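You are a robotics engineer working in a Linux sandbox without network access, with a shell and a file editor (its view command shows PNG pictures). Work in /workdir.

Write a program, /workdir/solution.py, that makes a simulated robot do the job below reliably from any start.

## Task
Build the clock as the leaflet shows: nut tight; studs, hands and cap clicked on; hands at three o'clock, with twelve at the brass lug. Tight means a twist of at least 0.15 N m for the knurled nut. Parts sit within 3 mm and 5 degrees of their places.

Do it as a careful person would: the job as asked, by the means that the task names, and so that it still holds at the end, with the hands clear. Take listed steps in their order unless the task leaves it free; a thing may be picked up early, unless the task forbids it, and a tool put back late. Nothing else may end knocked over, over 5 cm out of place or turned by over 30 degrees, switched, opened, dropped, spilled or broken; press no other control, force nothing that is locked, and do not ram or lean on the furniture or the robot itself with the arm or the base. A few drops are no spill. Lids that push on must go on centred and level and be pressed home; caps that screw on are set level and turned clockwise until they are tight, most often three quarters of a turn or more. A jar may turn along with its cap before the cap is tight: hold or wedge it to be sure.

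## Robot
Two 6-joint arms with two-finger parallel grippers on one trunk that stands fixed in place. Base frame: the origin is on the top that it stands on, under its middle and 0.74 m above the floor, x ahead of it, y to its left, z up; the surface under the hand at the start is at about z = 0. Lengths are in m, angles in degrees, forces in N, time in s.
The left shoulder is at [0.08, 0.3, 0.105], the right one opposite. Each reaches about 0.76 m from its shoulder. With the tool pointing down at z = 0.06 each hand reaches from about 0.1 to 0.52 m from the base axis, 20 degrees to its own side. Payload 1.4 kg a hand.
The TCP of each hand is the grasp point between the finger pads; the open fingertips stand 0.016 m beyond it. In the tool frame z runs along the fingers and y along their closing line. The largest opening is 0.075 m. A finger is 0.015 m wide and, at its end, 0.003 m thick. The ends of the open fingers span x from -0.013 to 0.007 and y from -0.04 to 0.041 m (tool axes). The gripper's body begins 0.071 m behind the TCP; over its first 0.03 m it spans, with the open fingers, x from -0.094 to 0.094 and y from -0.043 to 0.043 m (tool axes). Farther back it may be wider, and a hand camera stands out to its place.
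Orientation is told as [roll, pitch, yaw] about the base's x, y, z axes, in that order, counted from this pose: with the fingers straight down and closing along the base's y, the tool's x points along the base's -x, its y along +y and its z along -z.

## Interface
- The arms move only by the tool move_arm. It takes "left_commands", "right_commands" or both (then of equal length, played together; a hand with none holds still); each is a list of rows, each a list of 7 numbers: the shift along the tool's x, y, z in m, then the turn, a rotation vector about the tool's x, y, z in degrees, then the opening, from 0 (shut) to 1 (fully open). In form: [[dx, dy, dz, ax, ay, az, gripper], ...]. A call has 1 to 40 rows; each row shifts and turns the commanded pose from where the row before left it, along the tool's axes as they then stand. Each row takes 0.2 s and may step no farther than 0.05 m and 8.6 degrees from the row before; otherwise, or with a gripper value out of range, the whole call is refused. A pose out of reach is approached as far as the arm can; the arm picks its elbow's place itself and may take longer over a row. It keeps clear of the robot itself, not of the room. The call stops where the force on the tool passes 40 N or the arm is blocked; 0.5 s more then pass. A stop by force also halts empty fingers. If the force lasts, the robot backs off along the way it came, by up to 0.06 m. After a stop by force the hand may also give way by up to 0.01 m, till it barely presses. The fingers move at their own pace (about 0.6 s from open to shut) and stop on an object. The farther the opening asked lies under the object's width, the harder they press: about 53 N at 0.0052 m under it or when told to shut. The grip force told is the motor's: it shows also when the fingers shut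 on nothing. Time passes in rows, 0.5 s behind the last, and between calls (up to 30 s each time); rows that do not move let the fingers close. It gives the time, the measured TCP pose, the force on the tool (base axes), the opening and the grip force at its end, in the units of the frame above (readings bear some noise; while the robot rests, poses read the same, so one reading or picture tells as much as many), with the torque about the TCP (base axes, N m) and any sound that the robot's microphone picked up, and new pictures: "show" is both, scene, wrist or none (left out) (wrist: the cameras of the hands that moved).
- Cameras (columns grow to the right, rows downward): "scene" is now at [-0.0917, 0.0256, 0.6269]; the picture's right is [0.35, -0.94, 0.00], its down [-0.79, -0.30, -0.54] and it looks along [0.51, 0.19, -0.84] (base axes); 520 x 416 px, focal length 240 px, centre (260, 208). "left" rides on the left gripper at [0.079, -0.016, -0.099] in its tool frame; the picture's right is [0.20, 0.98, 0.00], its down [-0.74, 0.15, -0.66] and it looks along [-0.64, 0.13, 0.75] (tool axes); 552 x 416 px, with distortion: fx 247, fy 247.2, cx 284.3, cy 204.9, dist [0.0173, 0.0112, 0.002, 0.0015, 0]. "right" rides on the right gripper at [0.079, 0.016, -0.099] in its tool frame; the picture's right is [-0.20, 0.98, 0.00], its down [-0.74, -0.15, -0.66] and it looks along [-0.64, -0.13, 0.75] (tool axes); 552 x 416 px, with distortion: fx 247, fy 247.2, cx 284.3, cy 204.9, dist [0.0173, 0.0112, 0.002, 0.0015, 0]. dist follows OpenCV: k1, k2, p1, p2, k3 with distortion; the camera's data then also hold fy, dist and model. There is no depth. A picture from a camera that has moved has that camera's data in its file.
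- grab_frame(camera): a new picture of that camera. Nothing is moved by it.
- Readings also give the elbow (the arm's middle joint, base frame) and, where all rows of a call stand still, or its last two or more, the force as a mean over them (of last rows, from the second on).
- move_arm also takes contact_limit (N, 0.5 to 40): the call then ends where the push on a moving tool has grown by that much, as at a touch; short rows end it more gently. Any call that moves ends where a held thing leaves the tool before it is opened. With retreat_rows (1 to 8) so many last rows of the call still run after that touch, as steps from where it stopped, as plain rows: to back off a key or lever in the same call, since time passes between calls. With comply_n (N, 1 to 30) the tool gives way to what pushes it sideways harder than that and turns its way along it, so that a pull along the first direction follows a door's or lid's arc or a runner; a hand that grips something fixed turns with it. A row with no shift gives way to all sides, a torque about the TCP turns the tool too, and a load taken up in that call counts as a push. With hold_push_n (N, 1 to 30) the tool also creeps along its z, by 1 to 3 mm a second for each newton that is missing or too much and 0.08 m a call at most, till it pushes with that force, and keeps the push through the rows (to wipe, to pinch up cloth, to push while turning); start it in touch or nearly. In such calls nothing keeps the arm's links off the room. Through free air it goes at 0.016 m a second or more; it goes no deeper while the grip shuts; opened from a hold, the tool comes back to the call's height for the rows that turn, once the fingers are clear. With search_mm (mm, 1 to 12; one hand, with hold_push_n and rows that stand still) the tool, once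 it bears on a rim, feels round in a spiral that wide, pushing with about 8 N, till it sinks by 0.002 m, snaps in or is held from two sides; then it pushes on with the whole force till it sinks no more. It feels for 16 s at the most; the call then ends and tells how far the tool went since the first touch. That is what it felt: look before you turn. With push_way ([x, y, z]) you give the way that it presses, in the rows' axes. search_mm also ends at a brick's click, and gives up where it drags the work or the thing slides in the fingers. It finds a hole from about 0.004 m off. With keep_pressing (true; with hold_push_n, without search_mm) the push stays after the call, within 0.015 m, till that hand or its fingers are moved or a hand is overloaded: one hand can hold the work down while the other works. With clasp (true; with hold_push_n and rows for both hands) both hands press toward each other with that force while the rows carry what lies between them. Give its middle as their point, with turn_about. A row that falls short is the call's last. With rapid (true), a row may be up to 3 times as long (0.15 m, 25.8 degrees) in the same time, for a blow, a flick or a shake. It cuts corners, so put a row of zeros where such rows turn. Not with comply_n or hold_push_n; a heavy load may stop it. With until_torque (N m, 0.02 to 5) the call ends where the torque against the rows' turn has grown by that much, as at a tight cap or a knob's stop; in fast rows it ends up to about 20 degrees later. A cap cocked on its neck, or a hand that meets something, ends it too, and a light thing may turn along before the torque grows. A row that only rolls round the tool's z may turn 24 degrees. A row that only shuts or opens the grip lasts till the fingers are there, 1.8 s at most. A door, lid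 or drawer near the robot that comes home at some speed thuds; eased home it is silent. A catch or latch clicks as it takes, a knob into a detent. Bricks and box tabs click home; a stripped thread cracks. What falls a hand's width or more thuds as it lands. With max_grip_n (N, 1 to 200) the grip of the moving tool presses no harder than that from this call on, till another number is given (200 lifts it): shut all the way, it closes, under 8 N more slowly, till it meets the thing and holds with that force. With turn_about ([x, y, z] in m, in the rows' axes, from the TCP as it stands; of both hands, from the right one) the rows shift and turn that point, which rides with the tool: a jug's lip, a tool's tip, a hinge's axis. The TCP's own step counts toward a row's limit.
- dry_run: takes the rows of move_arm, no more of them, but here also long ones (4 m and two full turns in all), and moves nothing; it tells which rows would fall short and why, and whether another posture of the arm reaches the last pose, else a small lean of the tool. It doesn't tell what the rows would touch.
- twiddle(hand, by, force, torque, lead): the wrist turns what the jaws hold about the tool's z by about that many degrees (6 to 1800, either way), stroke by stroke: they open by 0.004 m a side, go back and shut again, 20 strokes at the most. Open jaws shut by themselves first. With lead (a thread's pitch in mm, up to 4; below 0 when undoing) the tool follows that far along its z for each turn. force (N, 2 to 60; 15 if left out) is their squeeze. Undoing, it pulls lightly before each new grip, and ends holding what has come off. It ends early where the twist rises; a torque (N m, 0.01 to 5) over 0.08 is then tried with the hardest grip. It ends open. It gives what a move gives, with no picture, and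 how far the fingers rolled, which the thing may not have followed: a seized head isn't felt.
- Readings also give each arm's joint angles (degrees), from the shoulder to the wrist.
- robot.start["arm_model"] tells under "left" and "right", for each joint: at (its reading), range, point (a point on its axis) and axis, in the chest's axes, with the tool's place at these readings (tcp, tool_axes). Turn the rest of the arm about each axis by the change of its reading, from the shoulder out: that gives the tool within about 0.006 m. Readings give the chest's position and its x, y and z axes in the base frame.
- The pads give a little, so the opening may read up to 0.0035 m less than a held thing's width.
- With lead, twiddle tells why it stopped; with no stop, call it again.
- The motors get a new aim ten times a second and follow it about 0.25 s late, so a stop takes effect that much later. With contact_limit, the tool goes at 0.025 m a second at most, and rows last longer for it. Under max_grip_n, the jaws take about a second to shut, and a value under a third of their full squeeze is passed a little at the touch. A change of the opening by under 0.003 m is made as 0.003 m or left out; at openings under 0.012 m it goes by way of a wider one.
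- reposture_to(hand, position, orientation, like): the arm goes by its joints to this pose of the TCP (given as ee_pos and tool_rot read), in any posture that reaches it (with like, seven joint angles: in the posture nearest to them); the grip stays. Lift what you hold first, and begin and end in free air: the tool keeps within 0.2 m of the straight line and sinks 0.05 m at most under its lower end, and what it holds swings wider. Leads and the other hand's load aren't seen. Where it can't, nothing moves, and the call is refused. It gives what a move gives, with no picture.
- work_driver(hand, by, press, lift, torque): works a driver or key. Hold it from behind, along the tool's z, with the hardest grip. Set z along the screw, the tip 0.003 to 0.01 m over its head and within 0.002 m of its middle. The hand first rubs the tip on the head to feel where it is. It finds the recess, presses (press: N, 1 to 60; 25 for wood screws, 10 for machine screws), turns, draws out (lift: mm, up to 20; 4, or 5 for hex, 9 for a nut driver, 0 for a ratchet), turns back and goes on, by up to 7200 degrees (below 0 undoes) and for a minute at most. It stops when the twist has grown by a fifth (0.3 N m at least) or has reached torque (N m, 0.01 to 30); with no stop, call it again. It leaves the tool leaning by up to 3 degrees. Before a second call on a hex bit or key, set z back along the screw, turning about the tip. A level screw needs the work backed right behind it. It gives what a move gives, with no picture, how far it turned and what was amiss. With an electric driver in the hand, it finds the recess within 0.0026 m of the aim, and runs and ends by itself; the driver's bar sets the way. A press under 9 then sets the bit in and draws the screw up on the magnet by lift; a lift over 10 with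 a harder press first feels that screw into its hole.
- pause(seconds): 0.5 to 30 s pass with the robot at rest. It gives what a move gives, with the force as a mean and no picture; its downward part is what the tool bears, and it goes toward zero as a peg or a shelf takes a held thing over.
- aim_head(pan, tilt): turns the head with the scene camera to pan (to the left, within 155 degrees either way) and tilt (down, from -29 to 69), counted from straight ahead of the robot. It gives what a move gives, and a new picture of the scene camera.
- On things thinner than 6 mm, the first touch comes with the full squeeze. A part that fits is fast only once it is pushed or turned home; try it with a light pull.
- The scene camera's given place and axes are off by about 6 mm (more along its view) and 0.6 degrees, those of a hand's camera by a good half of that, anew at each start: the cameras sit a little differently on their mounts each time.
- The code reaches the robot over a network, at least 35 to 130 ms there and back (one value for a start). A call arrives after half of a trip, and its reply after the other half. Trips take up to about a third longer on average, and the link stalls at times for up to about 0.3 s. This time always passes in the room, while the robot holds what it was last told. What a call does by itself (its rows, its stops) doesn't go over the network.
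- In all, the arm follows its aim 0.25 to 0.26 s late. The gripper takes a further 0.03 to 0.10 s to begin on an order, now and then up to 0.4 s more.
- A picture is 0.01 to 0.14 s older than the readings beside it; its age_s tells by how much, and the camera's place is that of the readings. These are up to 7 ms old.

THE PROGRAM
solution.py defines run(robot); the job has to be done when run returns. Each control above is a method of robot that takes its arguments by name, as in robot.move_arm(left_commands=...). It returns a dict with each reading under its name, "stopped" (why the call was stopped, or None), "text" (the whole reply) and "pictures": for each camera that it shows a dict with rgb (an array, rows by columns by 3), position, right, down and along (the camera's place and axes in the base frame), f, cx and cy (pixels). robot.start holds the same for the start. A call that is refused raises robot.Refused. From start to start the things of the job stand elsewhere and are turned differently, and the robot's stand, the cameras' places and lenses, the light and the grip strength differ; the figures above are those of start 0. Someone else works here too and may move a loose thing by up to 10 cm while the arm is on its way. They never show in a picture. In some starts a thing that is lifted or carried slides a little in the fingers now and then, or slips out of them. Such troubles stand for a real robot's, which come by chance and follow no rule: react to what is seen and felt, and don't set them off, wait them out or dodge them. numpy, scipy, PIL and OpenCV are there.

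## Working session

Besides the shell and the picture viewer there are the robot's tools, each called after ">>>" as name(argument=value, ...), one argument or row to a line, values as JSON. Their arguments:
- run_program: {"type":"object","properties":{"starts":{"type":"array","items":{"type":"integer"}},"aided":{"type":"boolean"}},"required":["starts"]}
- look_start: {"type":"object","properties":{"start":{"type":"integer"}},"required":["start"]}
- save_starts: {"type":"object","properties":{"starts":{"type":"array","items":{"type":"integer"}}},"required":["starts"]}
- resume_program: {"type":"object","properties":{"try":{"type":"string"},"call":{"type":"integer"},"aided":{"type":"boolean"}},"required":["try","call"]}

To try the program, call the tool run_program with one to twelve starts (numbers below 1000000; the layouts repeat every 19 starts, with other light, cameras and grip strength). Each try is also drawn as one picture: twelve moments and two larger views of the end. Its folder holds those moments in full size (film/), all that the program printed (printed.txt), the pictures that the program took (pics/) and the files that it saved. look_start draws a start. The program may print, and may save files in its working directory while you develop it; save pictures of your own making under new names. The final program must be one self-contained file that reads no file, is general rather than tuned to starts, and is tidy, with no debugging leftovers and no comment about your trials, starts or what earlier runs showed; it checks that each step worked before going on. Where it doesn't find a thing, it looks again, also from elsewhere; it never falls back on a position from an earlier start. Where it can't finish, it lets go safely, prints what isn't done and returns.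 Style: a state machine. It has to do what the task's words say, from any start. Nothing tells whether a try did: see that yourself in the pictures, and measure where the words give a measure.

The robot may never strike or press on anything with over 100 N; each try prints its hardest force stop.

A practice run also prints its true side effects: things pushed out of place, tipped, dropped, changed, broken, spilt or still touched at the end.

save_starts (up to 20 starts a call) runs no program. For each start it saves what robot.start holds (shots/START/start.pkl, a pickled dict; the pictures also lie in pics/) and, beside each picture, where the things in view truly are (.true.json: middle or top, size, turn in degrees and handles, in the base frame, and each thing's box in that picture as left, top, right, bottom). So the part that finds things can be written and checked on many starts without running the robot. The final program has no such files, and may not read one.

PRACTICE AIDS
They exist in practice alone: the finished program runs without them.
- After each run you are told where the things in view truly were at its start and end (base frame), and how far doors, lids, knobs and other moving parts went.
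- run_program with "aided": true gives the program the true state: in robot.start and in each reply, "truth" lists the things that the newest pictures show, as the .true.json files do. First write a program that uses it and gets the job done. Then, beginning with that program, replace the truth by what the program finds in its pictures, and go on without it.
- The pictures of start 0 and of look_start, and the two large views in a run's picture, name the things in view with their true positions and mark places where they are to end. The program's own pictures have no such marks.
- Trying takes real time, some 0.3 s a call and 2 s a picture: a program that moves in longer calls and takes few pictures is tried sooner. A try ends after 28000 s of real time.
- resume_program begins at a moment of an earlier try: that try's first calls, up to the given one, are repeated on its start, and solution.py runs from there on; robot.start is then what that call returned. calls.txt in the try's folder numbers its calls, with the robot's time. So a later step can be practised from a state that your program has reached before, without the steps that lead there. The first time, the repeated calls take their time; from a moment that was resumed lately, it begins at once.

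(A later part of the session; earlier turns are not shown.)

```bash
cd /workdir; cat src/g_job.py
```

```text
# ---------------------------------------------------------------- the job

PANS = (10, -15, 35)


class State(Enum):
    SURVEY = auto()
    CALIBRATE = auto()
    CHOOSE = auto()
    FIND = auto()
    SEARCH = auto()
    PICK = auto()
    HAND_OVER = auto()
    SET_ON = auto()
    LET_GO = auto()
    TIGHTEN = auto()
    POINT_HAND = auto()
    SNAP = auto()
    PRESS = auto()
    LIFT_FACE = auto()
    LAY_FACE = auto()
    TURN_FACE = auto()
    INSPECT = auto()
    RECOVER = auto()
    GIVE_UP = auto()
    FINISH = auto()
    END = auto()


def spiral(pitch, count):
    """Evenly spread places round a middle, the nearest first."""
    index = np.arange(count)
    return pitch * 0.55 * np.sqrt(index)[:, None] * np.c_[np.cos(2.4 * index), np.sin(2.4 * index)]


class Job:
    """The state machine. Each state is a method that returns the next state, or raises a Setback."""

    def __init__(self, robot):
        self.robot, self.rig = robot, Rig(robot)
        self.likely = {}
        self.name = None
        self.arm = self.rig.left
        self.held = None
        self.width = 0.0
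        self.whereabouts = None
        self.target = None
        self.setbacks = []

    @property
    def part(self):
        return PARTS[self.name]

    def run(self, state=State.SURVEY):
        while state is not State.END:
            log_state(self, state)
            try:
                state = getattr(self, state.name.lower())()
            except (Setback, self.robot.Refused) as setback:
                log('SETBACK', self.name, setback)
                self.setbacks.append(str(setback))
                state = {State.GIVE_UP: State.FINISH, State.FINISH: State.END}.get(state, State.RECOVER)
        missing = [name for name in PARTS if name not in self.rig.fitted]
        if missing:
            print('Not fitted: %s. What went wrong: %s.' % (', '.join(missing), '; '.join(dict.fromkeys(self.setbacks))))
        else:
            print('The clock is built.')

    # -- getting to know the bench

    def survey(self):
        for pan in PANS:
            self.likely = self.rig.scan(pan)
            if all(self.likely[name] for name in ('case', 'board', 'face', 'movement')):
                self.rig.places.update({name: poses[0] for name, poses in self.likely.items() if poses})
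                self.rig.places['stand'] = self.rig.places['face'] @ at(0, 0, -STAND_TOP)
                return State.CALIBRATE
        raise Setback('the case, the board, the face and the movement are not all in sight')

    def calibrate(self):
        rig = self.rig
        views = [(0, 0.1, 0), (70, 0.08, 0.02), (-70, 0.08, 0.02), (0, 0.065, 0.02)]
        for arm, name in ((rig.left, 'case'), (rig.right, 'board')):
            pictures = rig.walk_round(arm, name, views)
            rig.identify(arm, name, pictures)
            if rig.study(arm, name, pictures) < 2:
                raise Setback('the views of the %s do not agree' % name)
        for arm, name in ((rig.right, 'case'), (rig.left, 'board')):
            rig.study(arm, name, rig.walk_round(arm, name, [(0, 0.1, 0.02)]))
            if arm.side not in rig.fingers_seen:
                raise Setback('the %s camera does not show the fingers' % arm.side)
        rig.places.update({name: rig.places['board'] @ part.stock for name, part in PARTS.items()
                           if part.stock is not None})
        return State.CHOOSE

    def choose(self):
        self.name = next((name for name in PARTS if name not in self.rig.fitted), None)
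        self.setbacks, self.rig.left.clicked = [], False
        if self.name is None:
            return State.FINISH
        return State.FIND if self.part.stock is None else State.PICK

    def find(self):
        rig = self.rig
        for guess in self.likely[self.name][:3]:
            for picture in rig.views(guess[:3, 3], 0.09):
                if self.name == 'face':
                    fit = fit_face(picture, frame(guess[:3, 3]), LYING * 2, 45, 45)
                else:
                    fit = recognise(picture, MOVEMENT, turnings(guess, 10), LYING * 2, 40)
                log('find', self.name, fit.quality, pp(fit.pose), near(self.name, fit.pose))
                if fit.quality > 0.6:
                    rig.places[self.name] = levelled(fit.pose)
                    return State.LIFT_FACE if self.name == 'face' else State.PICK
        raise Setback('the %s is not to be found' % self.name)

    def search(self):
        """Look for a small part that has gone astray: on its seat, on its peg, then all round."""
        rig, name = self.rig, self.name
        seat, stock = rig.case @ self.part.seat, rig.places['board'] @ self.part.stock
        rig.places.pop(name, None)
        if norm((self.whereabouts - seat[:3, 3])[:2]) < 0.05:
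            if any(rig.see_seated(picture, name) is not None for picture in rig.views(seat[:3, 3], 0.1)):
                self.arm, self.target, self.width = rig.left, seat, self.part.width * MM
                return {'washer': State.INSPECT, 'nut': State.TIGHTEN}.get(name, State.PRESS)
        place = None
        if norm((self.whereabouts - stock[:3, 3])[:2]) < 0.03:
            for picture in rig.views(stock[:3, 3], 0.075):
                place = rig.see_part(picture, name, stock, 14, 0.55)
        place = rig.search(name, self.whereabouts) if place is None else frame(stock[:3, 3], place[:3, :3])
        if place is None:
            raise Setback('the %s is not to be found' % name)
        rig.places[name] = place
        return State.PICK

    # -- taking parts to the case

    def pick(self):
        rig, name, place = self.rig, self.name, self.rig.places[self.name]
        self.whereabouts, ground = place[:3, 3], rig.ground(place[:3, 3])
        arm, grasp, self.target = rig.plan_pick(name)
        by_spindle = name == 'movement' and self.target is not None
        self.arm, self.width = arm, (9.5 if by_spindle else self.part.width) * MM

        def see(picture, guess, reach):
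            found = rig.see_part(picture, name, guess, reach)
            if found is None:
                raise Setback('the %s is not where it lay' % name)
            return found

        rig.park(rig.other(arm))
        arm.set_grip(self.width + GRIP_ROOM + 0.003 * (name == 'movement'), wait=False)
        rig.travel(arm, shift(z=0.05 if name == 'movement' else 0.035) @ place @ grasp)
        picture = arm.look()
        board = rig.see_board(picture) if ground == BOARD_TOP * MM else None
        expected = place if board is None else levelled(board @ inverse(rig.places['board']) @ place)
        place = see(picture, expected, 35 if board is None else 14)
        if norm((place - expected)[:2, 3]) > 0.02 or abs(difference(expected, place)[5]) > 10 * DEG:
            raise Setback('the %s has been moved' % name)
        arm.glide(shift(z=0.012) @ place @ grasp, pace=0.01, rest=0)
        arm.correct(shift(z=0.012) @ place @ grasp)
        ground += (place - rig.places[name])[2, 3]
        if not by_spindle and arm.touch(shift(z=ground + 0.004 - arm.lowest(place @ grasp)) @ place @ grasp, 0.024):
            log('  ground off', (arm.lowest(arm.tool) - ground) / MM)
            place = see(arm.look(), shift(z=arm.lowest(arm.tool) - ground + 0.5 * MM) @ place, 16)
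            ground = arm.lowest(arm.tool)
        arm.lower(shift(z=max(0, ground - arm.lowest(place @ grasp))) @ place @ grasp, (4,))
        self.held = inverse(arm.tool) @ see(arm.look(), place, 6)
        self.held[1, 3] = 0
        for squeeze in (GENTLE_SQUEEZE, FULL_SQUEEZE):
            arm.set_grip(0, squeeze=squeeze)
            log_arm(arm, 'grip')
            if not arm.holds(self.width):
                raise Setback('the fingers did not close on the %s' % name)
        gripped = rig.see_part(arm.look(), name, arm.tool @ self.held, 6, 0.8 if name == 'cap' else 0.6)
        if gripped is not None:
            self.held = inverse(arm.tool) @ gripped
        log('held', pp(self.held))
        del rig.places[name]
        arm.glide(shift(z=0.02) @ arm.tool, pace=0.008, rest=0)
        return State.SET_ON if self.target is None else State.HAND_OVER

    def check_grip(self):
        if not self.arm.holds(self.width):
            raise Setback('the %s has slipped out of the fingers' % self.name)

    def hang(self):
        """How far the held part reaches below the fingertips."""
        return max(0.0, tip_of(self.arm.tool)[2] - (self.arm.tool @ self.held)[2, 3])

    def release(self, width, rise=0.035):
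        self.arm.glide(self.arm.tool, rest=0)
        self.arm.set_grip(width)
        self.held = None
        self.arm.rise(rise)

    def put_down(self, place):
        arm, tool = self.arm, place @ inverse(self.held)
        tool = shift(z=max(0, -arm.lowest(tool))) @ tool
        self.rig.travel(arm, shift(z=0.014) @ tool, self.hang())
        arm.correct(shift(z=0.014) @ tool)
        self.check_grip()
        arm.touch(shift(z=0.002) @ tool, 0.022)
        log_arm(arm, 'put')
        self.release(arm.opening + 0.018, 0.045)

    def hand_over(self):
        self.put_down(self.target)
        self.rig.places[self.name] = resting(self.name, self.target)
        return State.PICK

    def sight(self):
        """Look at the held part and the clock together: the picture, the clock's fit, and whether the part slid."""
        self.check_grip()
        picture = self.arm.look()
        case = self.rig.see_clock(picture, placed(self.part.model, self.arm.tool @ self.held))
        return picture, case, self.check_hold(picture, placed(clock(self.rig.fitted), case.pose))

    def check_hold(self, picture, scenery):
        """See whether the part has slid in the fingers, and if so, where to."""
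        tool, model = self.arm.tool, placed(self.part.model, self.held)
        steady = fit_before(picture, model, tool, STEADY, 0, scenery)
        turns = [(0, 0), (-7, 0), (7, 0)]
        if self.name in POINTED and steady.quality < 0.7:
            turns += [(0, side * yaw) for yaw in (5, 10, 15, 20, 25) for side in (-1, 1)]
        fits = [fit_before(picture, model, tool @ turn(0, *np.radians(each)), SLIPPED, 12, scenery) for each in turns]
        fit = max(fits, key=lambda each: each.quality + 0.05 * (each is fits[0]))
        log('in hand', steady.quality, fit.quality, fit.count, difference(tool, fit.pose) / POSE_UNITS, near(self.name, fit.pose @ self.held))
        slid = fit.quality > max(0.65, steady.quality + 0.15)
        if slid:
            log('  SLID')
            self.held = inverse(tool) @ fit.pose @ self.held
        return slid

    def pin_down(self, picture, ledge):
        """The part rests on a ledge: so it is where its line of sight meets that height."""
        pose = self.arm.tool @ self.held
        ray = pose[:3, 3] - picture.pose[:3, 3]
        self.held = inverse(self.arm.tool) @ frame(ray * (ledge - self.height()) * MM / ray[2]) @ pose
        log('  held', pp(self.held))

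    def above_seat(self, height, offset=(0, 0)):
        """The tool pose that holds the part this many mm above its seat."""
        return shift(*offset, height * MM) @ self.target @ inverse(self.held)

    def height(self):
        return ((self.arm.tool @ self.held)[2, 3] - self.target[2, 3]) / MM

    def aim_at(self, seat, share=1.0):
        """Move the target toward a seat as a picture has shown it."""
        turned = wrap(heading(seat) - heading(self.target)) if self.name in POINTED else 0.0
        self.target = frame(share * (seat - self.target)[:3, 3]) @ self.target @ turn(z=share * turned)

    def set_on(self):
        rig, arm, part = self.rig, self.arm, self.part
        self.target = rig.case @ part.seat
        if self.name not in POINTED:
            facing = heading(inverse(self.held) @ frame(axes=TOOL_DOWN))
            self.target = frame(self.target[:3, 3]) @ turn(z=arm.bearing(self.target[:3, 3]) - facing)
        rig.travel(arm, self.above_seat(part.ledges[0] + 17), self.hang())
        self.whereabouts = self.target[:3, 3]
        picture, case, _ = self.sight()
        seat = rig.seat_by_picture(picture, self.name, case.pose, placed(part.model, arm.tool @ self.held))
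        rig.follow_case(picture, case)
        self.aim_at(arm.camera_at(picture.joints, arm.errors) @ inverse(picture.pose) @ case.pose @ seat)
        if part.probe:
            self.probe(seat)
        self.thread_on(seat)
        return {'movement': State.LET_GO, 'washer': State.LET_GO, 'nut': State.TIGHTEN,
                'hour hand': State.POINT_HAND, 'minute hand': State.POINT_HAND}.get(self.name, State.SNAP)

    def probe(self, seat):
        """Rest the part beside its way in. Its height is then known, so that a picture tells just where it is."""
        arm, ledge = self.arm, self.part.ledges[0]
        for side in (1, -1):
            aside = side * self.part.probe * MM * arm.tool[:2, 1]
            arm.lower(self.above_seat(ledge + 6, aside), (3,), 1.2 * MM)
            if arm.touch(self.above_seat(ledge, aside), 0.014) and -1.5 < self.height() - ledge < 5.5:
                log('  probed', self.height() - ledge)
                picture, case, _ = self.sight()
                self.aim_at(case.pose @ seat)
                return self.pin_down(picture, ledge)
            log('  PROBE MISSED', self.height() - ledge)
            arm.glide(self.above_seat(ledge + 9, aside), pace=0.005)
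        raise Setback('the %s does not come to rest where it should' % self.name)

    def thread_on(self, seat):
        """Lower the part past its ledges. Where it catches, aim better, and at where the way in is likeliest now."""
        ledges, aim, gain = list(self.part.ledges), np.zeros(2), 0.7
        spots = spiral(0.3 * MM, 400)
        odds = (1 + (np.linalg.norm(spots, axis=1) / (0.9 * MM)) ** 2) ** -2
        for _ in range(14 if self.part.probe else 30):
            spot = spots[odds.argmax()]
            while self.passes(ledges[0], aim + spot):
                del ledges[0]
                if not ledges:
                    return
            miss = (self.arm.tool @ self.held - self.target)[:2, 3] - spot
            picture, case, slid = self.sight()
            if slid and self.part.probe:
                self.pin_down(picture, ledges[0])
            seen = case.pose @ seat
            caught = (self.arm.tool @ self.held - seen)[:2, 3]
            log('  caught', caught / MM, 'spot', spot / MM, 'miss', miss / MM, 'aim', aim / MM)
            for place, share in ((caught, 0.75), (spot, 0.2)):
                odds *= 1 - share * np.exp(-0.5 * (np.linalg.norm(spots - place, axis=1) / (0.45 * MM)) ** 2)
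            seen[2, 3] = self.target[2, 3]
            self.aim_at(seen, 0.5)
            aim, gain = np.clip(aim - gain * miss, -9 * MM, 9 * MM), 0.45
        raise Setback('the %s does not go on' % self.name)

    def passes(self, ledge, offset):
        """Come down gently on a ledge from above; tells whether the part has gone past it."""
        self.arm.glide(self.above_seat(ledge + 7, offset), pace=0.01, rest=0)
        for depth in (5, 8, 11):
            self.arm.glide(self.above_seat(ledge - depth, offset), pace=0.003, rest=0)
            log('  peck', ledge, 'h', self.height() - ledge, 'at', (self.arm.tool @ self.held - self.target)[:2, 3] / MM, self.arm.reply['left_force'])
            if self.height() < ledge - min(3.0, 0.4 * ledge):
                return True
            if self.height() > ledge - 0.8 and self.arm.borne > 2:
                break
        return False

    # -- making parts fast

    def let_go(self):
        self.arm.glide(self.above_seat(-3 - min(0, self.part.hold)), pace=0.003)
        log('  seated', self.height())
        self.release((self.part.width + 12) * MM)
        return State.INSPECT

    def tighten(self):
        """Run the nut down stroke by stroke, with the fingertips just clear of the washer, and twist it tight."""
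        arm, axis = self.arm, self.target[:3, 3] + 3 * MM * UP

        def tool(angle):
            return upright(axis, arm.bearing(axis) + angle * DEG)

        def roll():
            return wrap(heading(arm.tool @ frame(axes=TOOL_DOWN)) - arm.bearing(axis)) / DEG

        def wind_back():
            arm.glide(arm.tool, rest=0)
            arm.set_grip(0.036)
            arm.glide(*map(tool, np.linspace(roll(), 100, 14)[1:]), rest=0)
            arm.settle(tool(100), MM)

        if self.held is None:
            arm.set_grip(0.036)
            self.rig.travel(arm, shift(z=0.035) @ tool(0))
            arm.lower(tool(0), within=MM)
        else:
            arm.glide(self.above_seat(3), pace=0.003)
            log('  nut at', self.height())
        self.held = None
        wind_back()
        if not arm.touch(shift(z=-0.002) @ tool(100), 0.016):
            raise Setback('the fingers do not feel the face beside the nut')
        axis[2] = tip_of(arm.tool)[2] + 5 * MM
        log('  axis', axis / MM)
        arm.glide(shift(z=0.002) @ tool(100), pace=0.005, rest=0)
        arm.settle(tool(100), MM)
        friction = [0.0]
        for _ in range(20):
            arm.set_grip(0, squeeze=GENTLE_SQUEEZE)
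            log_arm(arm, 'nut grip')
            if not arm.holds(self.width):
                axis[2] += MM * np.sign(arm.opening - self.width)
            elif arm.glide(*map(tool, np.linspace(100, -95, 26)[1:]), push=2.5, until_torque=0.2,
                           max_grip_n=FULL_SQUEEZE):
                friction.append(arm.twist)
                log_arm(arm, 'stroke')
            else:
                for angle in np.arange(roll() - 2, max(roll() - 45, -112), -3):
                    arm.glide(tool(angle))
                    log_arm(arm, 'twist')
                    if arm.twist - np.median(friction) > 0.27:
                        self.release(0.04)
                        return State.INSPECT
            wind_back()
        raise Setback('the nut does not get tight')

    def push_home(self, tool, forces):
        """Press harder and harder until a click is heard."""
        for force in forces:
            self.arm.glide(tool, push=force, pace=0.005)
            log('  push', force, (tip_of(self.arm.tool) - tip_of(tool)) / MM, self.arm.reply['left_force'], self.arm.clicked)
            if self.arm.clicked:
                return True
        return False

    def point_hand(self):
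        """Turn a hand that sits loose on its spindle until it points right: once it has clicked on, it is fast."""
        arm = self.arm
        for _ in range(6):
            self.aim_at(self.sight()[1].pose @ self.part.seat)
            off = difference(self.target, arm.tool @ self.held)
            log('  pointing', off / POSE_UNITS)
            if abs(off[5]) < 1.2 * DEG:
                return State.SNAP
            tool = self.above_seat(self.height(), (arm.tool @ self.held - self.target)[:2, 3])
            arm.correct(tool)
            arm.glide(tool, pace=0.003)
        raise Setback('the %s does not point where it should' % self.name)

    def snap(self):
        offset = (self.arm.tool @ self.held - self.target)[:2, 3]
        tool, self.held = self.above_seat(0, offset), None
        clicked = self.push_home(tool, (8, 13, 18, 22))
        self.release((self.part.width + 14) * MM, 0.02)
        return State.INSPECT if clicked else State.PRESS

    def press(self):
        arm = self.arm
        top = max(solid.corners[:, 2].max() for solid in self.part.model)
        tool = upright(self.target[:3, 3] + (top + MM) * UP, heading(arm.tool @ frame(axes=TOOL_DOWN)))
        arm.set_grip(0.0095 if self.name in HANDS else 0)
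        arm.lower(shift(z=0.005) @ tool, (6,))
        clicked = self.push_home(tool, (10, 20, 26, 31, 35))
        arm.glide(shift(z=0.015) @ tool)
        if not clicked:
            raise Setback('the %s does not click on' % self.name)
        return State.INSPECT

    # -- the face

    def lift_face(self):
        rig = self.rig
        arm, side, yaw, dip, laid = rig.plan_face(len(self.setbacks))
        self.arm, self.width, face = arm, 8 * MM, rig.places['face']
        rig.park(rig.other(arm))
        arm.set_grip(0.032, wait=False)
        rig.travel(arm, shift(z=0.07) @ rim_pinch(face, yaw, dip, side) @ shift(z=-0.035), 0.03)
        offsets = np.array(list(product(range(-16, 17, 8), range(-16, 17, 8), (-6, 0, 6)))) * MM
        fit = recognise(arm.look(), FACE, [frame(offset) @ face for offset in offsets], UNSURE, 6)
        log('face by holder', fit.quality, fit.count, difference(face, fit.pose) / POSE_UNITS)
        if fit.quality < 0.42:
            raise Setback('the face is not where it lay')
        pinch = rim_pinch(fit.pose, yaw, dip, side)
        arm.glide(pinch @ shift(z=-0.035), rest=0)
        arm.correct(pinch @ shift(z=-0.035))
        arm.glide(pinch, pace=0.008)
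        log('at rim', difference(pinch, arm.tool) / POSE_UNITS)
        if norm(difference(pinch, arm.tool)[:3]) > 0.008:
            arm.glide(pinch @ shift(z=-0.035), pace=0.008)
            raise Setback('the fingers do not get to the rim of the face')
        raised = rim_raised(fit.pose, yaw, dip, side)
        arm.glide(shift(z=0.008) @ pinch, rest=0)
        arm.set_grip(0.018, wait=False)
        arm.glide(raised, pace=0.004)
        arm.set_grip(0)
        arm.glide(shift(z=0.06) @ raised, pace=0.008)
        log_arm(arm, 'lifted')
        if not arm.holds(self.width):
            raise Setback('the fingers did not close on the face')
        self.held = inverse(sideways((0, 0, 0), yaw, 0, side)) @ frame(0.069 * level(yaw) - 0.004 * UP, face[:3, :3])
        self.target = laid
        arm.load = (1.4, self.held[:3, 3])
        del rig.places['face']
        return State.LAY_FACE

    def lay_face(self):
        rig, arm, laid = self.rig, self.arm, self.target
        watcher, middle = rig.other(arm), rig.case[:3, 3]
        side = np.sign(arm.tool[2, 1])
        square = heading(sideways((0, 0, 0), laid, 0, side) @ self.held)

        def tool(height):
            return (frame(middle + height * UP) @ turn(*(LAYING_DIP * level(laid + np.pi / 2))) @ turn(z=square)
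                    @ inverse(self.held))

        rig.travel(arm, tool(0.09), 0.04)
        watcher.set_grip(FULL_OPENING, wait=False)
        rig.travel(watcher, rig.watching(watcher, middle), 0.075)
        spread, reach = UNSURE, 30
        for height in (0.072, 0.066, 0.06, 0.056, LAYING_HEIGHT):
            fit = fit_face(watcher.look(), arm.tool @ self.held, spread, reach)
            log('face held', difference(arm.tool @ self.held, fit.pose) / POSE_UNITS, pp(inverse(rig.case) @ fit.pose))
            if fit.quality < 0.5:
                raise Setback('the face is not to be seen in the fingers')
            self.held, spread, reach = inverse(arm.tool) @ fit.pose, [2, 2, 1, 1, 1, 2] * POSE_UNITS, 6
            twist = wrap(heading(rig.case) - heading(fit.pose), np.pi / 2)
            square = heading(fit.pose) + twist * (abs(twist) < 7 * DEG)
            if height > LAYING_HEIGHT:
                arm.lower(tool(height), (10, 4) if height > 0.07 else (0,))
        arm.glide(tool(LAYING_HEIGHT), pace=0.003)
        log('laid', pp(inverse(rig.case) @ arm.tool @ self.held))
        self.release_face()
        rig.park(arm)
        return State.TURN_FACE

    def release_face(self):
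        arm = self.arm
        arm.load, self.held = (0.0, np.zeros(3)), None
        arm.set_grip(0.03)
        arm.glide(arm.tool @ shift(z=-0.035), pace=0.005)
        arm.rise(0.06)

    def turn_face(self):
        rig = self.rig
        for picture in rig.views(rig.case[:3, 3], 0.1, (0, 60)):
            fit = fit_face(picture, rig.case @ shift(z=0.033), UNSURE, 20, 45)
            lying = inverse(rig.case) @ fit.pose
            log('face lies', pp(lying))
            if fit.quality > 0.5 and lying[2, 3] < (RIM + 4) * MM:
                rig.fitted.append('face')
                return State.CHOOSE
        raise Setback('the face has not gone down over the pins')

    # -- checking

    def inspect(self):
        rig, arm = self.rig, self.arm
        arm.set_grip(0.05, wait=False)
        arm.rise(0.09 - tip_of(arm.tool)[2])
        for picture in chain([arm.look()], rig.views(self.target[:3, 3], 0.1, (60, -60))):
            off = rig.see_seated(picture, self.name)
            if off is not None and norm(off[:2]) < 2.5 * MM and abs(off[5]) * (self.name in POINTED) < 4 * DEG:
                rig.fitted.append(self.name)
                return State.CHOOSE
        raise Setback('the %s does not sit at its place' % self.name)

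    # -- when things go wrong

    def back_off(self):
        """Open the fingers and take them out of the way."""
        if tilt(self.arm.tool) < 130 * DEG:
            self.release_face()
        else:
            self.release(max(self.arm.opening, self.width) + 0.012, 0.045)

    def recover(self):
        rig, arm, name = self.rig, self.arm, self.name
        log_arm(arm, 'recover')
        if len(self.setbacks) > 6:
            return State.GIVE_UP
        if name is None:
            return State.SURVEY
        if self.held is not None and arm.holds(self.width):
            rig.places.pop(name, None)
            arm.rise(0.045)
            if name == 'face':
                return State.LAY_FACE
            self.target = rig.handover_place(arm, name, inverse(self.held))
            return State.SET_ON if self.target is None else State.HAND_OVER
        if self.held is not None:
            self.whereabouts = tip_of(arm.tool)
        log_loss(self)
        self.back_off()
        if self.part.stock is not None:
            return State.SEARCH
        self.likely = rig.scan(PANS[(len(self.setbacks) - 1) % len(PANS)])
        return State.FIND

    def give_up(self):
        """Put down what is held, and leave the clock as it is."""
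        rig, arm = self.rig, self.arm
        if self.held is None or not arm.holds(self.width):
            self.back_off()
        elif self.name == 'face':
            tool = frame(rig.places['stand'][:3, 3] + STAND_TOP * MM * UP - (arm.tool @ self.held)[:3, 3]) @ arm.tool
            rig.travel(arm, shift(z=0.03) @ tool, 0.04)
            arm.touch(shift(z=0.02) @ tool, 0.03)
            self.release_face()
        else:
            arm.rise(0.045)
            self.put_down(frame(next(rig.free_spots(self.name)), (arm.tool @ self.held)[:3, :3]))
        return State.FINISH

    def finish(self):
        for arm in (self.rig.left, self.rig.right):
            self.rig.park(arm)
        return State.END


def run(robot):
    Job(robot).run()
```

```bash
cd /workdir; cat src/d_arm.py
```

```text
# ---------------------------------------------------------------- the arms and their calibration

POSE_UNITS = np.array([MM, MM, MM, DEG, DEG, DEG])
ROW_GRAIN = [0.1, 0.1, 0.1, 0.01, 0.01, 0.01] * POSE_UNITS  # the robot rounds its rows to this
FULL_OPENING, GENTLE_SQUEEZE, FULL_SQUEEZE = 0.075, 12, 200
ROLLS = np.array(sorted(range(-105, 106, 15), key=abs)) * DEG


class Setback(Exception):
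    """A step has not worked out; the message tells what was seen or felt."""


class OutOfReach(Setback):
    """An arm has not gone all the way to a pose."""


def upright(tip, yaw, lean=0.0):
    """The tool pose with the fingertips at tip, the camera looking along yaw, the fingers leaning that way."""
    return frame(tip) @ turn(z=yaw) @ turn(y=-lean) @ frame(axes=TOOL_DOWN) @ shift(z=-FINGERTIP * MM)


def sideways(tip, yaw, dip, side):
    """The tool pose with one finger above the other, pointing along yaw and down by dip."""
    return upright(tip, yaw, np.pi / 2 - dip) @ turn(z=side * np.pi / 2)


def rim_pinch(face, yaw, dip, side, opening=32 * MM):
    """The tool pose with the fingers above and below the rim of the face, pointing at its middle."""
    radius, height = 69 * MM - opening / 2 * np.sin(dip), (4 - 8 * np.tan(dip)) * MM
    return sideways(face[:3, 3] + height * UP - radius * level(yaw), yaw, dip, side)


def rim_raised(face, yaw, dip, side):
    """The same with the rim raised and the hand more level, so that the fingers lie flat on the tipped face."""
    raised = frame(0.002 * level(yaw) + 0.028 * UP) @ face
    return rim_pinch(raised, yaw, max(dip - 11 * DEG, 12 * DEG), side, 18 * MM)


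def tip_of(tool):
    return carry(tool, (0, 0, FINGERTIP * MM))


class Arm:
    """One arm. Poses are true poses: `errors` holds what is known of how its readings are off
    (six joint offsets, a shift of the whole arm, and the shift and turn of its camera's mount)."""

    ERROR_SPREAD = np.r_[np.array([0.6, 0.7, 0.7, 3, 3, 3]) * DEG, [4 * MM] * 6, [0.4 * DEG] * 3]
    STIFFNESS = np.array([80, 80, 80, 10, 10, 10])
    WRIST = np.array([-44, 0, -166]) * MM
    HULL = np.array([(-12, 0, -25, 24), (-25, 0, -55, 34), (-30, 0, -85, 40), (-60, 0, -85, 40), (-44, 0, -130, 38),
                     (-44, 0, -170, 45), (30, 0, -110, 25), (80, 0, -105, 30)]) * MM

    def __init__(self, robot, side):
        self.robot, self.side, self.reply = robot, side, robot.start
        model, chest = robot.start['arm_model'][side], np.array(robot.start['chest position'])
        self.real = [i for i, axis in enumerate(model['axis']) if norm(axis) > 0.5]
        self.first = np.radians(model['at'])[self.real]
        self.limits = np.radians(model['range'])[self.real]
        self.pivots = np.array(model['point'])[self.real] + chest
        self.axes = np.array([np.array(model['axis'][i]) / norm(model['axis'][i]) for i in self.real])
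        self.first_tool = frame(np.array(model['tcp']) + chest, square_up(model['tool_axes']))
        self.mount = inverse(self.read_tool()) @ Picture(robot.start['pictures'][side]).pose
        self.errors = np.zeros(15)
        self.aim = self.read_tool()
        self.trim = np.zeros(6)
        self.grip = 1.0
        self.load = (0.0, np.zeros(3))
        self.clicked = False
        self.joints = self.first
        self._note(robot.start)

    # -- kinematics

    def _links(self, joints):
        axes, place = np.eye(3), np.zeros(3)
        pivots, directions = np.empty((6, 3)), np.empty((6, 3))
        for i in range(6):
            pivots[i], directions[i] = axes @ self.pivots[i] + place, axes @ self.axes[i]
            axes = axes @ rotation(self.axes[i] * (joints[i] - self.first[i]))
            place = pivots[i] - axes @ self.pivots[i]
        return frame(place, axes) @ self.first_tool, pivots, directions

    def chain(self, joints):
        """The tool pose at these joint angles, and the Jacobian."""
        tool, pivots, directions = self._links(joints)
        return tool, np.vstack([np.cross(directions, tool[:3, 3] - pivots).T, directions.T])

    def hull(self, joints):
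        """Balls (x, y, z, radius) that fill the hand, then the forearm, then the upper arm."""
        tool, pivots, _ = self._links(joints)
        links = np.vstack([np.linspace(pivots[3], pivots[2], 6), np.linspace(pivots[2], pivots[1], 6)])
        return np.vstack([np.c_[carry(tool, self.HULL[:, :3]), self.HULL[:, 3]], np.c_[links, [0.045] * 12]])

    def unchain(self, tool, joints):
        """Joint angles near the given ones that give this tool pose, or None."""
        for _ in range(25):
            now, jacobian = self.chain(joints)
            miss = np.r_[tool[:3, 3] - now[:3, 3], rotation_vector(tool @ now.T)]
            if np.abs(miss).max() < 2e-5:
                return joints
            step = jacobian.T @ np.linalg.solve(jacobian @ jacobian.T + 1e-6 * np.eye(6), miss)
            joints = joints + step * min(1, 0.4 / np.abs(step).max())
        return None

    def _offsets(self, joints, errors):
        """Joint offsets, with the wrist's sag under the gripper's weight, and the arm's shift."""
        tool, jacobian = self.chain(joints)
        lever = -(jacobian[2] + np.cross(jacobian[3:].T, tool[:3, :3] @ (-0.044, 0, -0.1))[:, 2])
        sag = np.array([0, 0, 0, 0.1, 0.05, 0]) * lever
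        drift = self.chain(self.first + errors[:6])[0][:3, 3] - self.first_tool[:3, 3]
        return errors[:6] + sag, errors[6:9] - drift

    def tool_at(self, joints, errors=None):
        offsets, moved = self._offsets(joints, self.errors if errors is None else errors)
        return frame(moved) @ self.chain(joints + offsets)[0]

    def camera_at(self, joints, errors):
        return self.tool_at(joints, errors) @ nudge(np.eye(4), errors[9:]) @ self.mount

    def solve(self, tool, seed=None):
        """The joint readings at which the tool truly has this pose, or None."""
        joints = self.joints if seed is None else seed
        for _ in range(2):
            offsets, moved = self._offsets(joints, self.errors)
            joints = self.unchain(frame(-moved) @ tool, joints + offsets)
            if joints is None:
                return None
            joints = joints - offsets
        return joints

    def margin(self, joints):
        """How far the joints are from their nearest limit."""
        if joints is None:
            return -np.pi
        return float(np.minimum(joints - self.limits[:, 0], self.limits[:, 1] - joints).min())

    def leeway(self, joints):
        """The same for planning: the elbow is to stay bent, since an arm stretched out sways."""
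        return -np.pi if joints is None else min(self.margin(joints), joints[2] - 27 * DEG)

    def bearing(self, point):
        return float(np.arctan2(point[1] - self.pivots[0, 1], point[0] - self.pivots[0, 0]))

    def posture(self, tool):
        """The joint readings for a pose, with the elbow up."""
        bearing = self.bearing(carry(tool, self.WRIST))
        local = rotation((0, 0, -bearing)) @ tool[:3, :3]
        pitch, swerve = np.arctan2(local[0, 2], local[2, 2]) % (2 * np.pi), np.arcsin(np.clip(local[1, 2], -1, 1))
        roll = heading(rotation((swerve, 0, 0)) @ rotation((0, -pitch, 0)) @ local)
        mirror = np.sign(self.axes[0, 2])
        seed = np.array([mirror * bearing, 0.5, 1.6, pitch - 2.1, np.pi / 2 - mirror * swerve, mirror * roll])
        if abs(roll) > self.limits[5, 1] + 5 * DEG:
            return None
        return self.solve(tool, seed)

    def drawn_in(self, joints):
        """The posture with the same hand, lifted and close to the shoulder."""
        inward = joints.copy()
        inward[1:4] = 7 * DEG, 93 * DEG, joints[1:4].sum() - 100 * DEG
        return np.clip(inward, self.limits[:, 0] + 4 * DEG, self.limits[:, 1] - 4 * DEG)

    # -- readings

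    def read_tool(self):
        angles = Rotation.from_euler('xyz', self.reply[self.side + '_tool_rot'], degrees=True)
        return frame(self.reply[self.side + '_ee_pos'], angles.as_matrix() @ TOOL_DOWN)

    def _note(self, reply):
        self.reply = reply
        self.clicked |= any(sound in str(reply.get('heard')) for sound in ('snap', 'click'))
        rough = np.radians(reply[self.side + '_joint angles'])[self.real]
        exact = self.unchain(self.read_tool(), rough)
        self.joints = rough if exact is None else exact

    @property
    def tool(self):
        return self.tool_at(self.joints)

    def lowest(self, tool):
        """The height of the lowest point of the fingers at a pose."""
        return min(carry(tool, finger.corners)[:, 2].min() for finger in fingertips(self.opening))

    @property
    def opening(self):
        return self.reply[self.side + '_opening']

    @property
    def borne(self):
        """The upward force on the hand."""
        return self.reply[self.side + '_force'][2]

    @property
    def twist(self):
        """The torque on the hand about the upright."""
        return self.reply[self.side + '_ft_torque'][2]

    def look(self):
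        picture = Picture(self.robot.grab_frame(camera=self.side)['pictures'][self.side])
        picture.joints, picture.opening = self.joints, self.opening
        return self.locate(picture)

    def locate(self, picture):
        """Place a picture's camera, and the gripper before it, by what is now known of the arm's errors."""
        picture.pose, tool = self.camera_at(picture.joints, self.errors), self.tool_at(picture.joints)
        picture.cover = [carry(tool, piece) for piece in gripper_shape(picture.opening)]
        return picture

    # -- moving

    def _send(self, aims, rest=1, **options):
        """Send the arm through these poses of its readings. False where a torque asked for has ended it."""
        rows, last = [], self.aim
        for aim in aims:
            step = difference(last, aim)
            pieces = int(max(norm(step[:3]) / 0.045, norm(step[3:]) / (8.4 * DEG))) + 1
            rows += [nudge(last, step * piece / pieces) for piece in range(1, pieces + 1)]
            last = aim
        rows += [last] * rest
        for first in range(0, len(rows), 40):
            commands = []
            for row in rows[first:first + 40]:
                step = np.round(difference(self.aim, row) / ROW_GRAIN) * ROW_GRAIN
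                commands.append([*map(float, step[:3]), *map(float, np.degrees(step[3:])), self.grip])
                self.aim = nudge(self.aim, step)
            self._note(self.robot.move_arm(**{self.side + '_commands': commands}, **options))
            stopped = self.reply['stopped']
            if stopped or 'out of reach' in self.reply['text']:
                self.aim = self.read_tool()
                if not stopped:
                    raise OutOfReach('the %s hand cannot reach the place' % self.side)
                if 'torque grew' not in stopped:
                    raise Setback('the %s hand was %s' % (self.side, stopped.split(';')[0]))
                return False
        return True

    def _aim_for(self, joints, push=0.0):
        """What to command so that the soft joints come to these readings, bearing the load and pressing down."""
        tool, jacobian = self.chain(joints)
        wrench = sum(force * np.r_[UP, np.cross(tool[:3, :3] @ point, UP)]
                     for force, point in (self.load, (-push, (0, 0, FINGERTIP * MM))))
        return self.chain(joints + self.trim + jacobian.T @ wrench / self.STIFFNESS)[0]

    def glide(self, *tools, pace=0.02, push=0.0, **options):
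        """Go straight from pose to pose, pace at most in a row; with push, pressing down by that force."""
        joints, aims = self.joints, [self.aim]
        for tool in tools:
            joints = self.solve(tool, joints)
            if self.margin(joints) < 0:
                raise Setback('the %s hand cannot reach the place' % self.side)
            start, step = aims[-1], difference(aims[-1], self._aim_for(joints, push))
            count = int(max(norm(step[:3]) / pace, norm(step[3:]) / (8.3 * DEG))) + 1
            aims += [nudge(start, step * i / count) for i in range(1, count + 1)]
        return self._send(aims[1:], **options)

    def swing(self, *postures):
        """Go from posture to posture by way of the joints, and no lower than the straight lines between them."""
        aims, self.trim = [], np.zeros(6)
        for start, end in zip((self.joints, *postures), postures):
            ends = self.chain(start)[0], self.chain(end)[0]
            count = int(max(norm(difference(*ends)[:3]) / 0.022, np.abs(end - start).max() / (5.5 * DEG))) + 2
            for share in np.arange(1, count + 1) / count:
                share = share - 0.6 * np.sin(2 * np.pi * share) / (2 * np.pi)
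                between = start + (end - start) * share
                tool = self.chain(between)[0]
                dip = ends[0][2, 3] * (1 - share) + ends[1][2, 3] * share - tool[2, 3]
                raised = self.unchain(shift(z=max(0, dip)) @ tool, between)
                aims.append(self._aim_for(raised if self.margin(raised) > 2 * DEG else between))
        self._send(aims, rest=6 if postures[-1][2] < 40 * DEG else 1)

    def correct(self, tool, gain=0.5):
        """Allow from now on for how far the joints' friction has left the tool from this pose."""
        self.trim = np.clip(self.trim + gain * (self.solve(tool) - self.joints), -3 * DEG, 3 * DEG)

    def settle(self, tool, within=0.6 * MM):
        """Go to a pose close by, again and again until the fingertips are there."""
        for _ in range(6):
            self.glide(tool, pace=0.01, rest=0)
            miss = tip_of(self.tool) - tip_of(tool)
            log('   settle', (miss / MM).round(1))
            if max(norm(miss[:2]), 0.7 * abs(miss[2])) < within:
                return True
            self.correct(tool)
        return False

    def lower(self, tool, heights=(10, 4), within=0.6 * MM):
        """Come down to a pose in steps (mm above it), correcting on the way."""
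        for height in heights:
            stop = shift(z=height * MM) @ tool
            self.glide(stop, pace=0.01, rest=0)
            self.correct(stop)
        return self.settle(tool, within)

    def touch(self, tool, deepest):
        """Feel down from a pose in short steps until the hand stalls; tells whether something bears it."""
        heights = []
        for depth in np.arange(0, deepest, 2 * MM):
            self.glide(shift(z=-depth) @ tool, pace=0.003, rest=0)
            stalled = sum(height - self.tool[2, 3] < 0.7 * MM for height in heights)
            heights.append(self.tool[2, 3])
            log('   touch', depth / MM, (self.tool[2, 3] - tool[2, 3] + depth) / MM, self.reply[self.side + '_force'])
            if stalled and 2 * stalled + self.borne > 6.5:
                return True
        return False

    def rise(self, height):
        """Lift the hand straight up by this much, or as far as the arm reaches."""
        for part in np.arange(height, 0, -0.004):
            tool = shift(z=part) @ self.tool
            if self.margin(self.solve(tool)) > 1.5 * DEG:
                return self.glide(tool, rest=0)
        return False

    def set_grip(self, width, wait=True, squeeze=FULL_SQUEEZE):
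        self.grip = float(np.clip(width / FULL_OPENING, 0, 1))
        if wait:
            self._send([], rest=3, max_grip_n=squeeze)

    def holds(self, width):
        return self.grip == 0 and -3.6 * MM < self.opening - width < 1.2 * MM


class Calibration:
    """A Kalman filter over both arms' errors and the places of the things that stand still."""

    def __init__(self, arms):
        self.arms = {arm.side: (arm, slice(15 * i, 15 * i + 15)) for i, arm in enumerate(arms)}
        self.state = np.zeros(30)
        self.doubt = np.diag(np.tile(Arm.ERROR_SPREAD, 2) ** 2)
        self.marks = {}

    def add_mark(self, name, pose):
        """Start, or start again, to follow a thing that lies flat on the table."""
        if name not in self.marks:
            self.marks[name] = slice(len(self.state), len(self.state) + 3)
            self.state, self.doubt = np.pad(self.state, (0, 3)), np.pad(self.doubt, (0, 3))
        own = self.marks[name]
        self.state[own] = *pose[:2, 3], heading(pose)
        self.doubt[own], self.doubt[:, own] = 0, 0
        self.doubt[own, own] = np.diag([15 * MM, 15 * MM, 4 * DEG]) ** 2

    def loosen(self, name):
        """Allow for a thing having been nudged."""
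        self.doubt[self.marks[name], self.marks[name]] += np.diag([2 * MM, 2 * MM, 1.5 * DEG]) ** 2

    def mark(self, name, state=None):
        x, y, yaw = (self.state if state is None else state)[self.marks[name]]
        return shift(x, y) @ turn(z=yaw)

    def _update(self, misfit, noise):
        state = self.state
        for _ in range(2):
            now = misfit(state)
            rates = np.array([misfit(state + 1e-5 * unit) - now for unit in np.eye(len(state))]).T / 1e-5
            spread = rates @ self.doubt @ rates.T + noise
            gain = self.doubt @ rates.T @ np.linalg.inv(spread)
            surprise = now + rates @ (self.state - state)
            state = self.state - gain @ surprise
        if surprise @ np.linalg.solve(spread, surprise) > 60:
            return False
        self.state, self.doubt = state, self.doubt - gain @ spread @ gain.T
        for arm, own in self.arms.values():
            arm.errors = self.state[own].copy()
        return True

    def saw_mark(self, arm, name, picture, fit):
        own, seen = self.arms[arm.side][1], inverse(picture.pose) @ fit.pose
        noise = np.linalg.inv(fit.weight + np.eye(6)) + np.diag(([0.5, 0.5, 0.3, 0.15, 0.15, 0.2] * POSE_UNITS) ** 2)
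        return self._update(lambda state: difference(self.mark(name, state),
                                                     arm.camera_at(picture.joints, state[own]) @ seen), noise)

    def saw_fingers(self, arm, picture, fit):
        own, seen = self.arms[arm.side][1], inverse(picture.pose) @ fit.pose
        noise = 2 * np.linalg.inv(fit.weight[:3, :3] + np.eye(3)) + np.eye(3) * (0.15 * MM) ** 2
        return self._update(lambda state: (nudge(np.eye(4), state[own][9:]) @ arm.mount @ seen)[:3, 3], noise)
```

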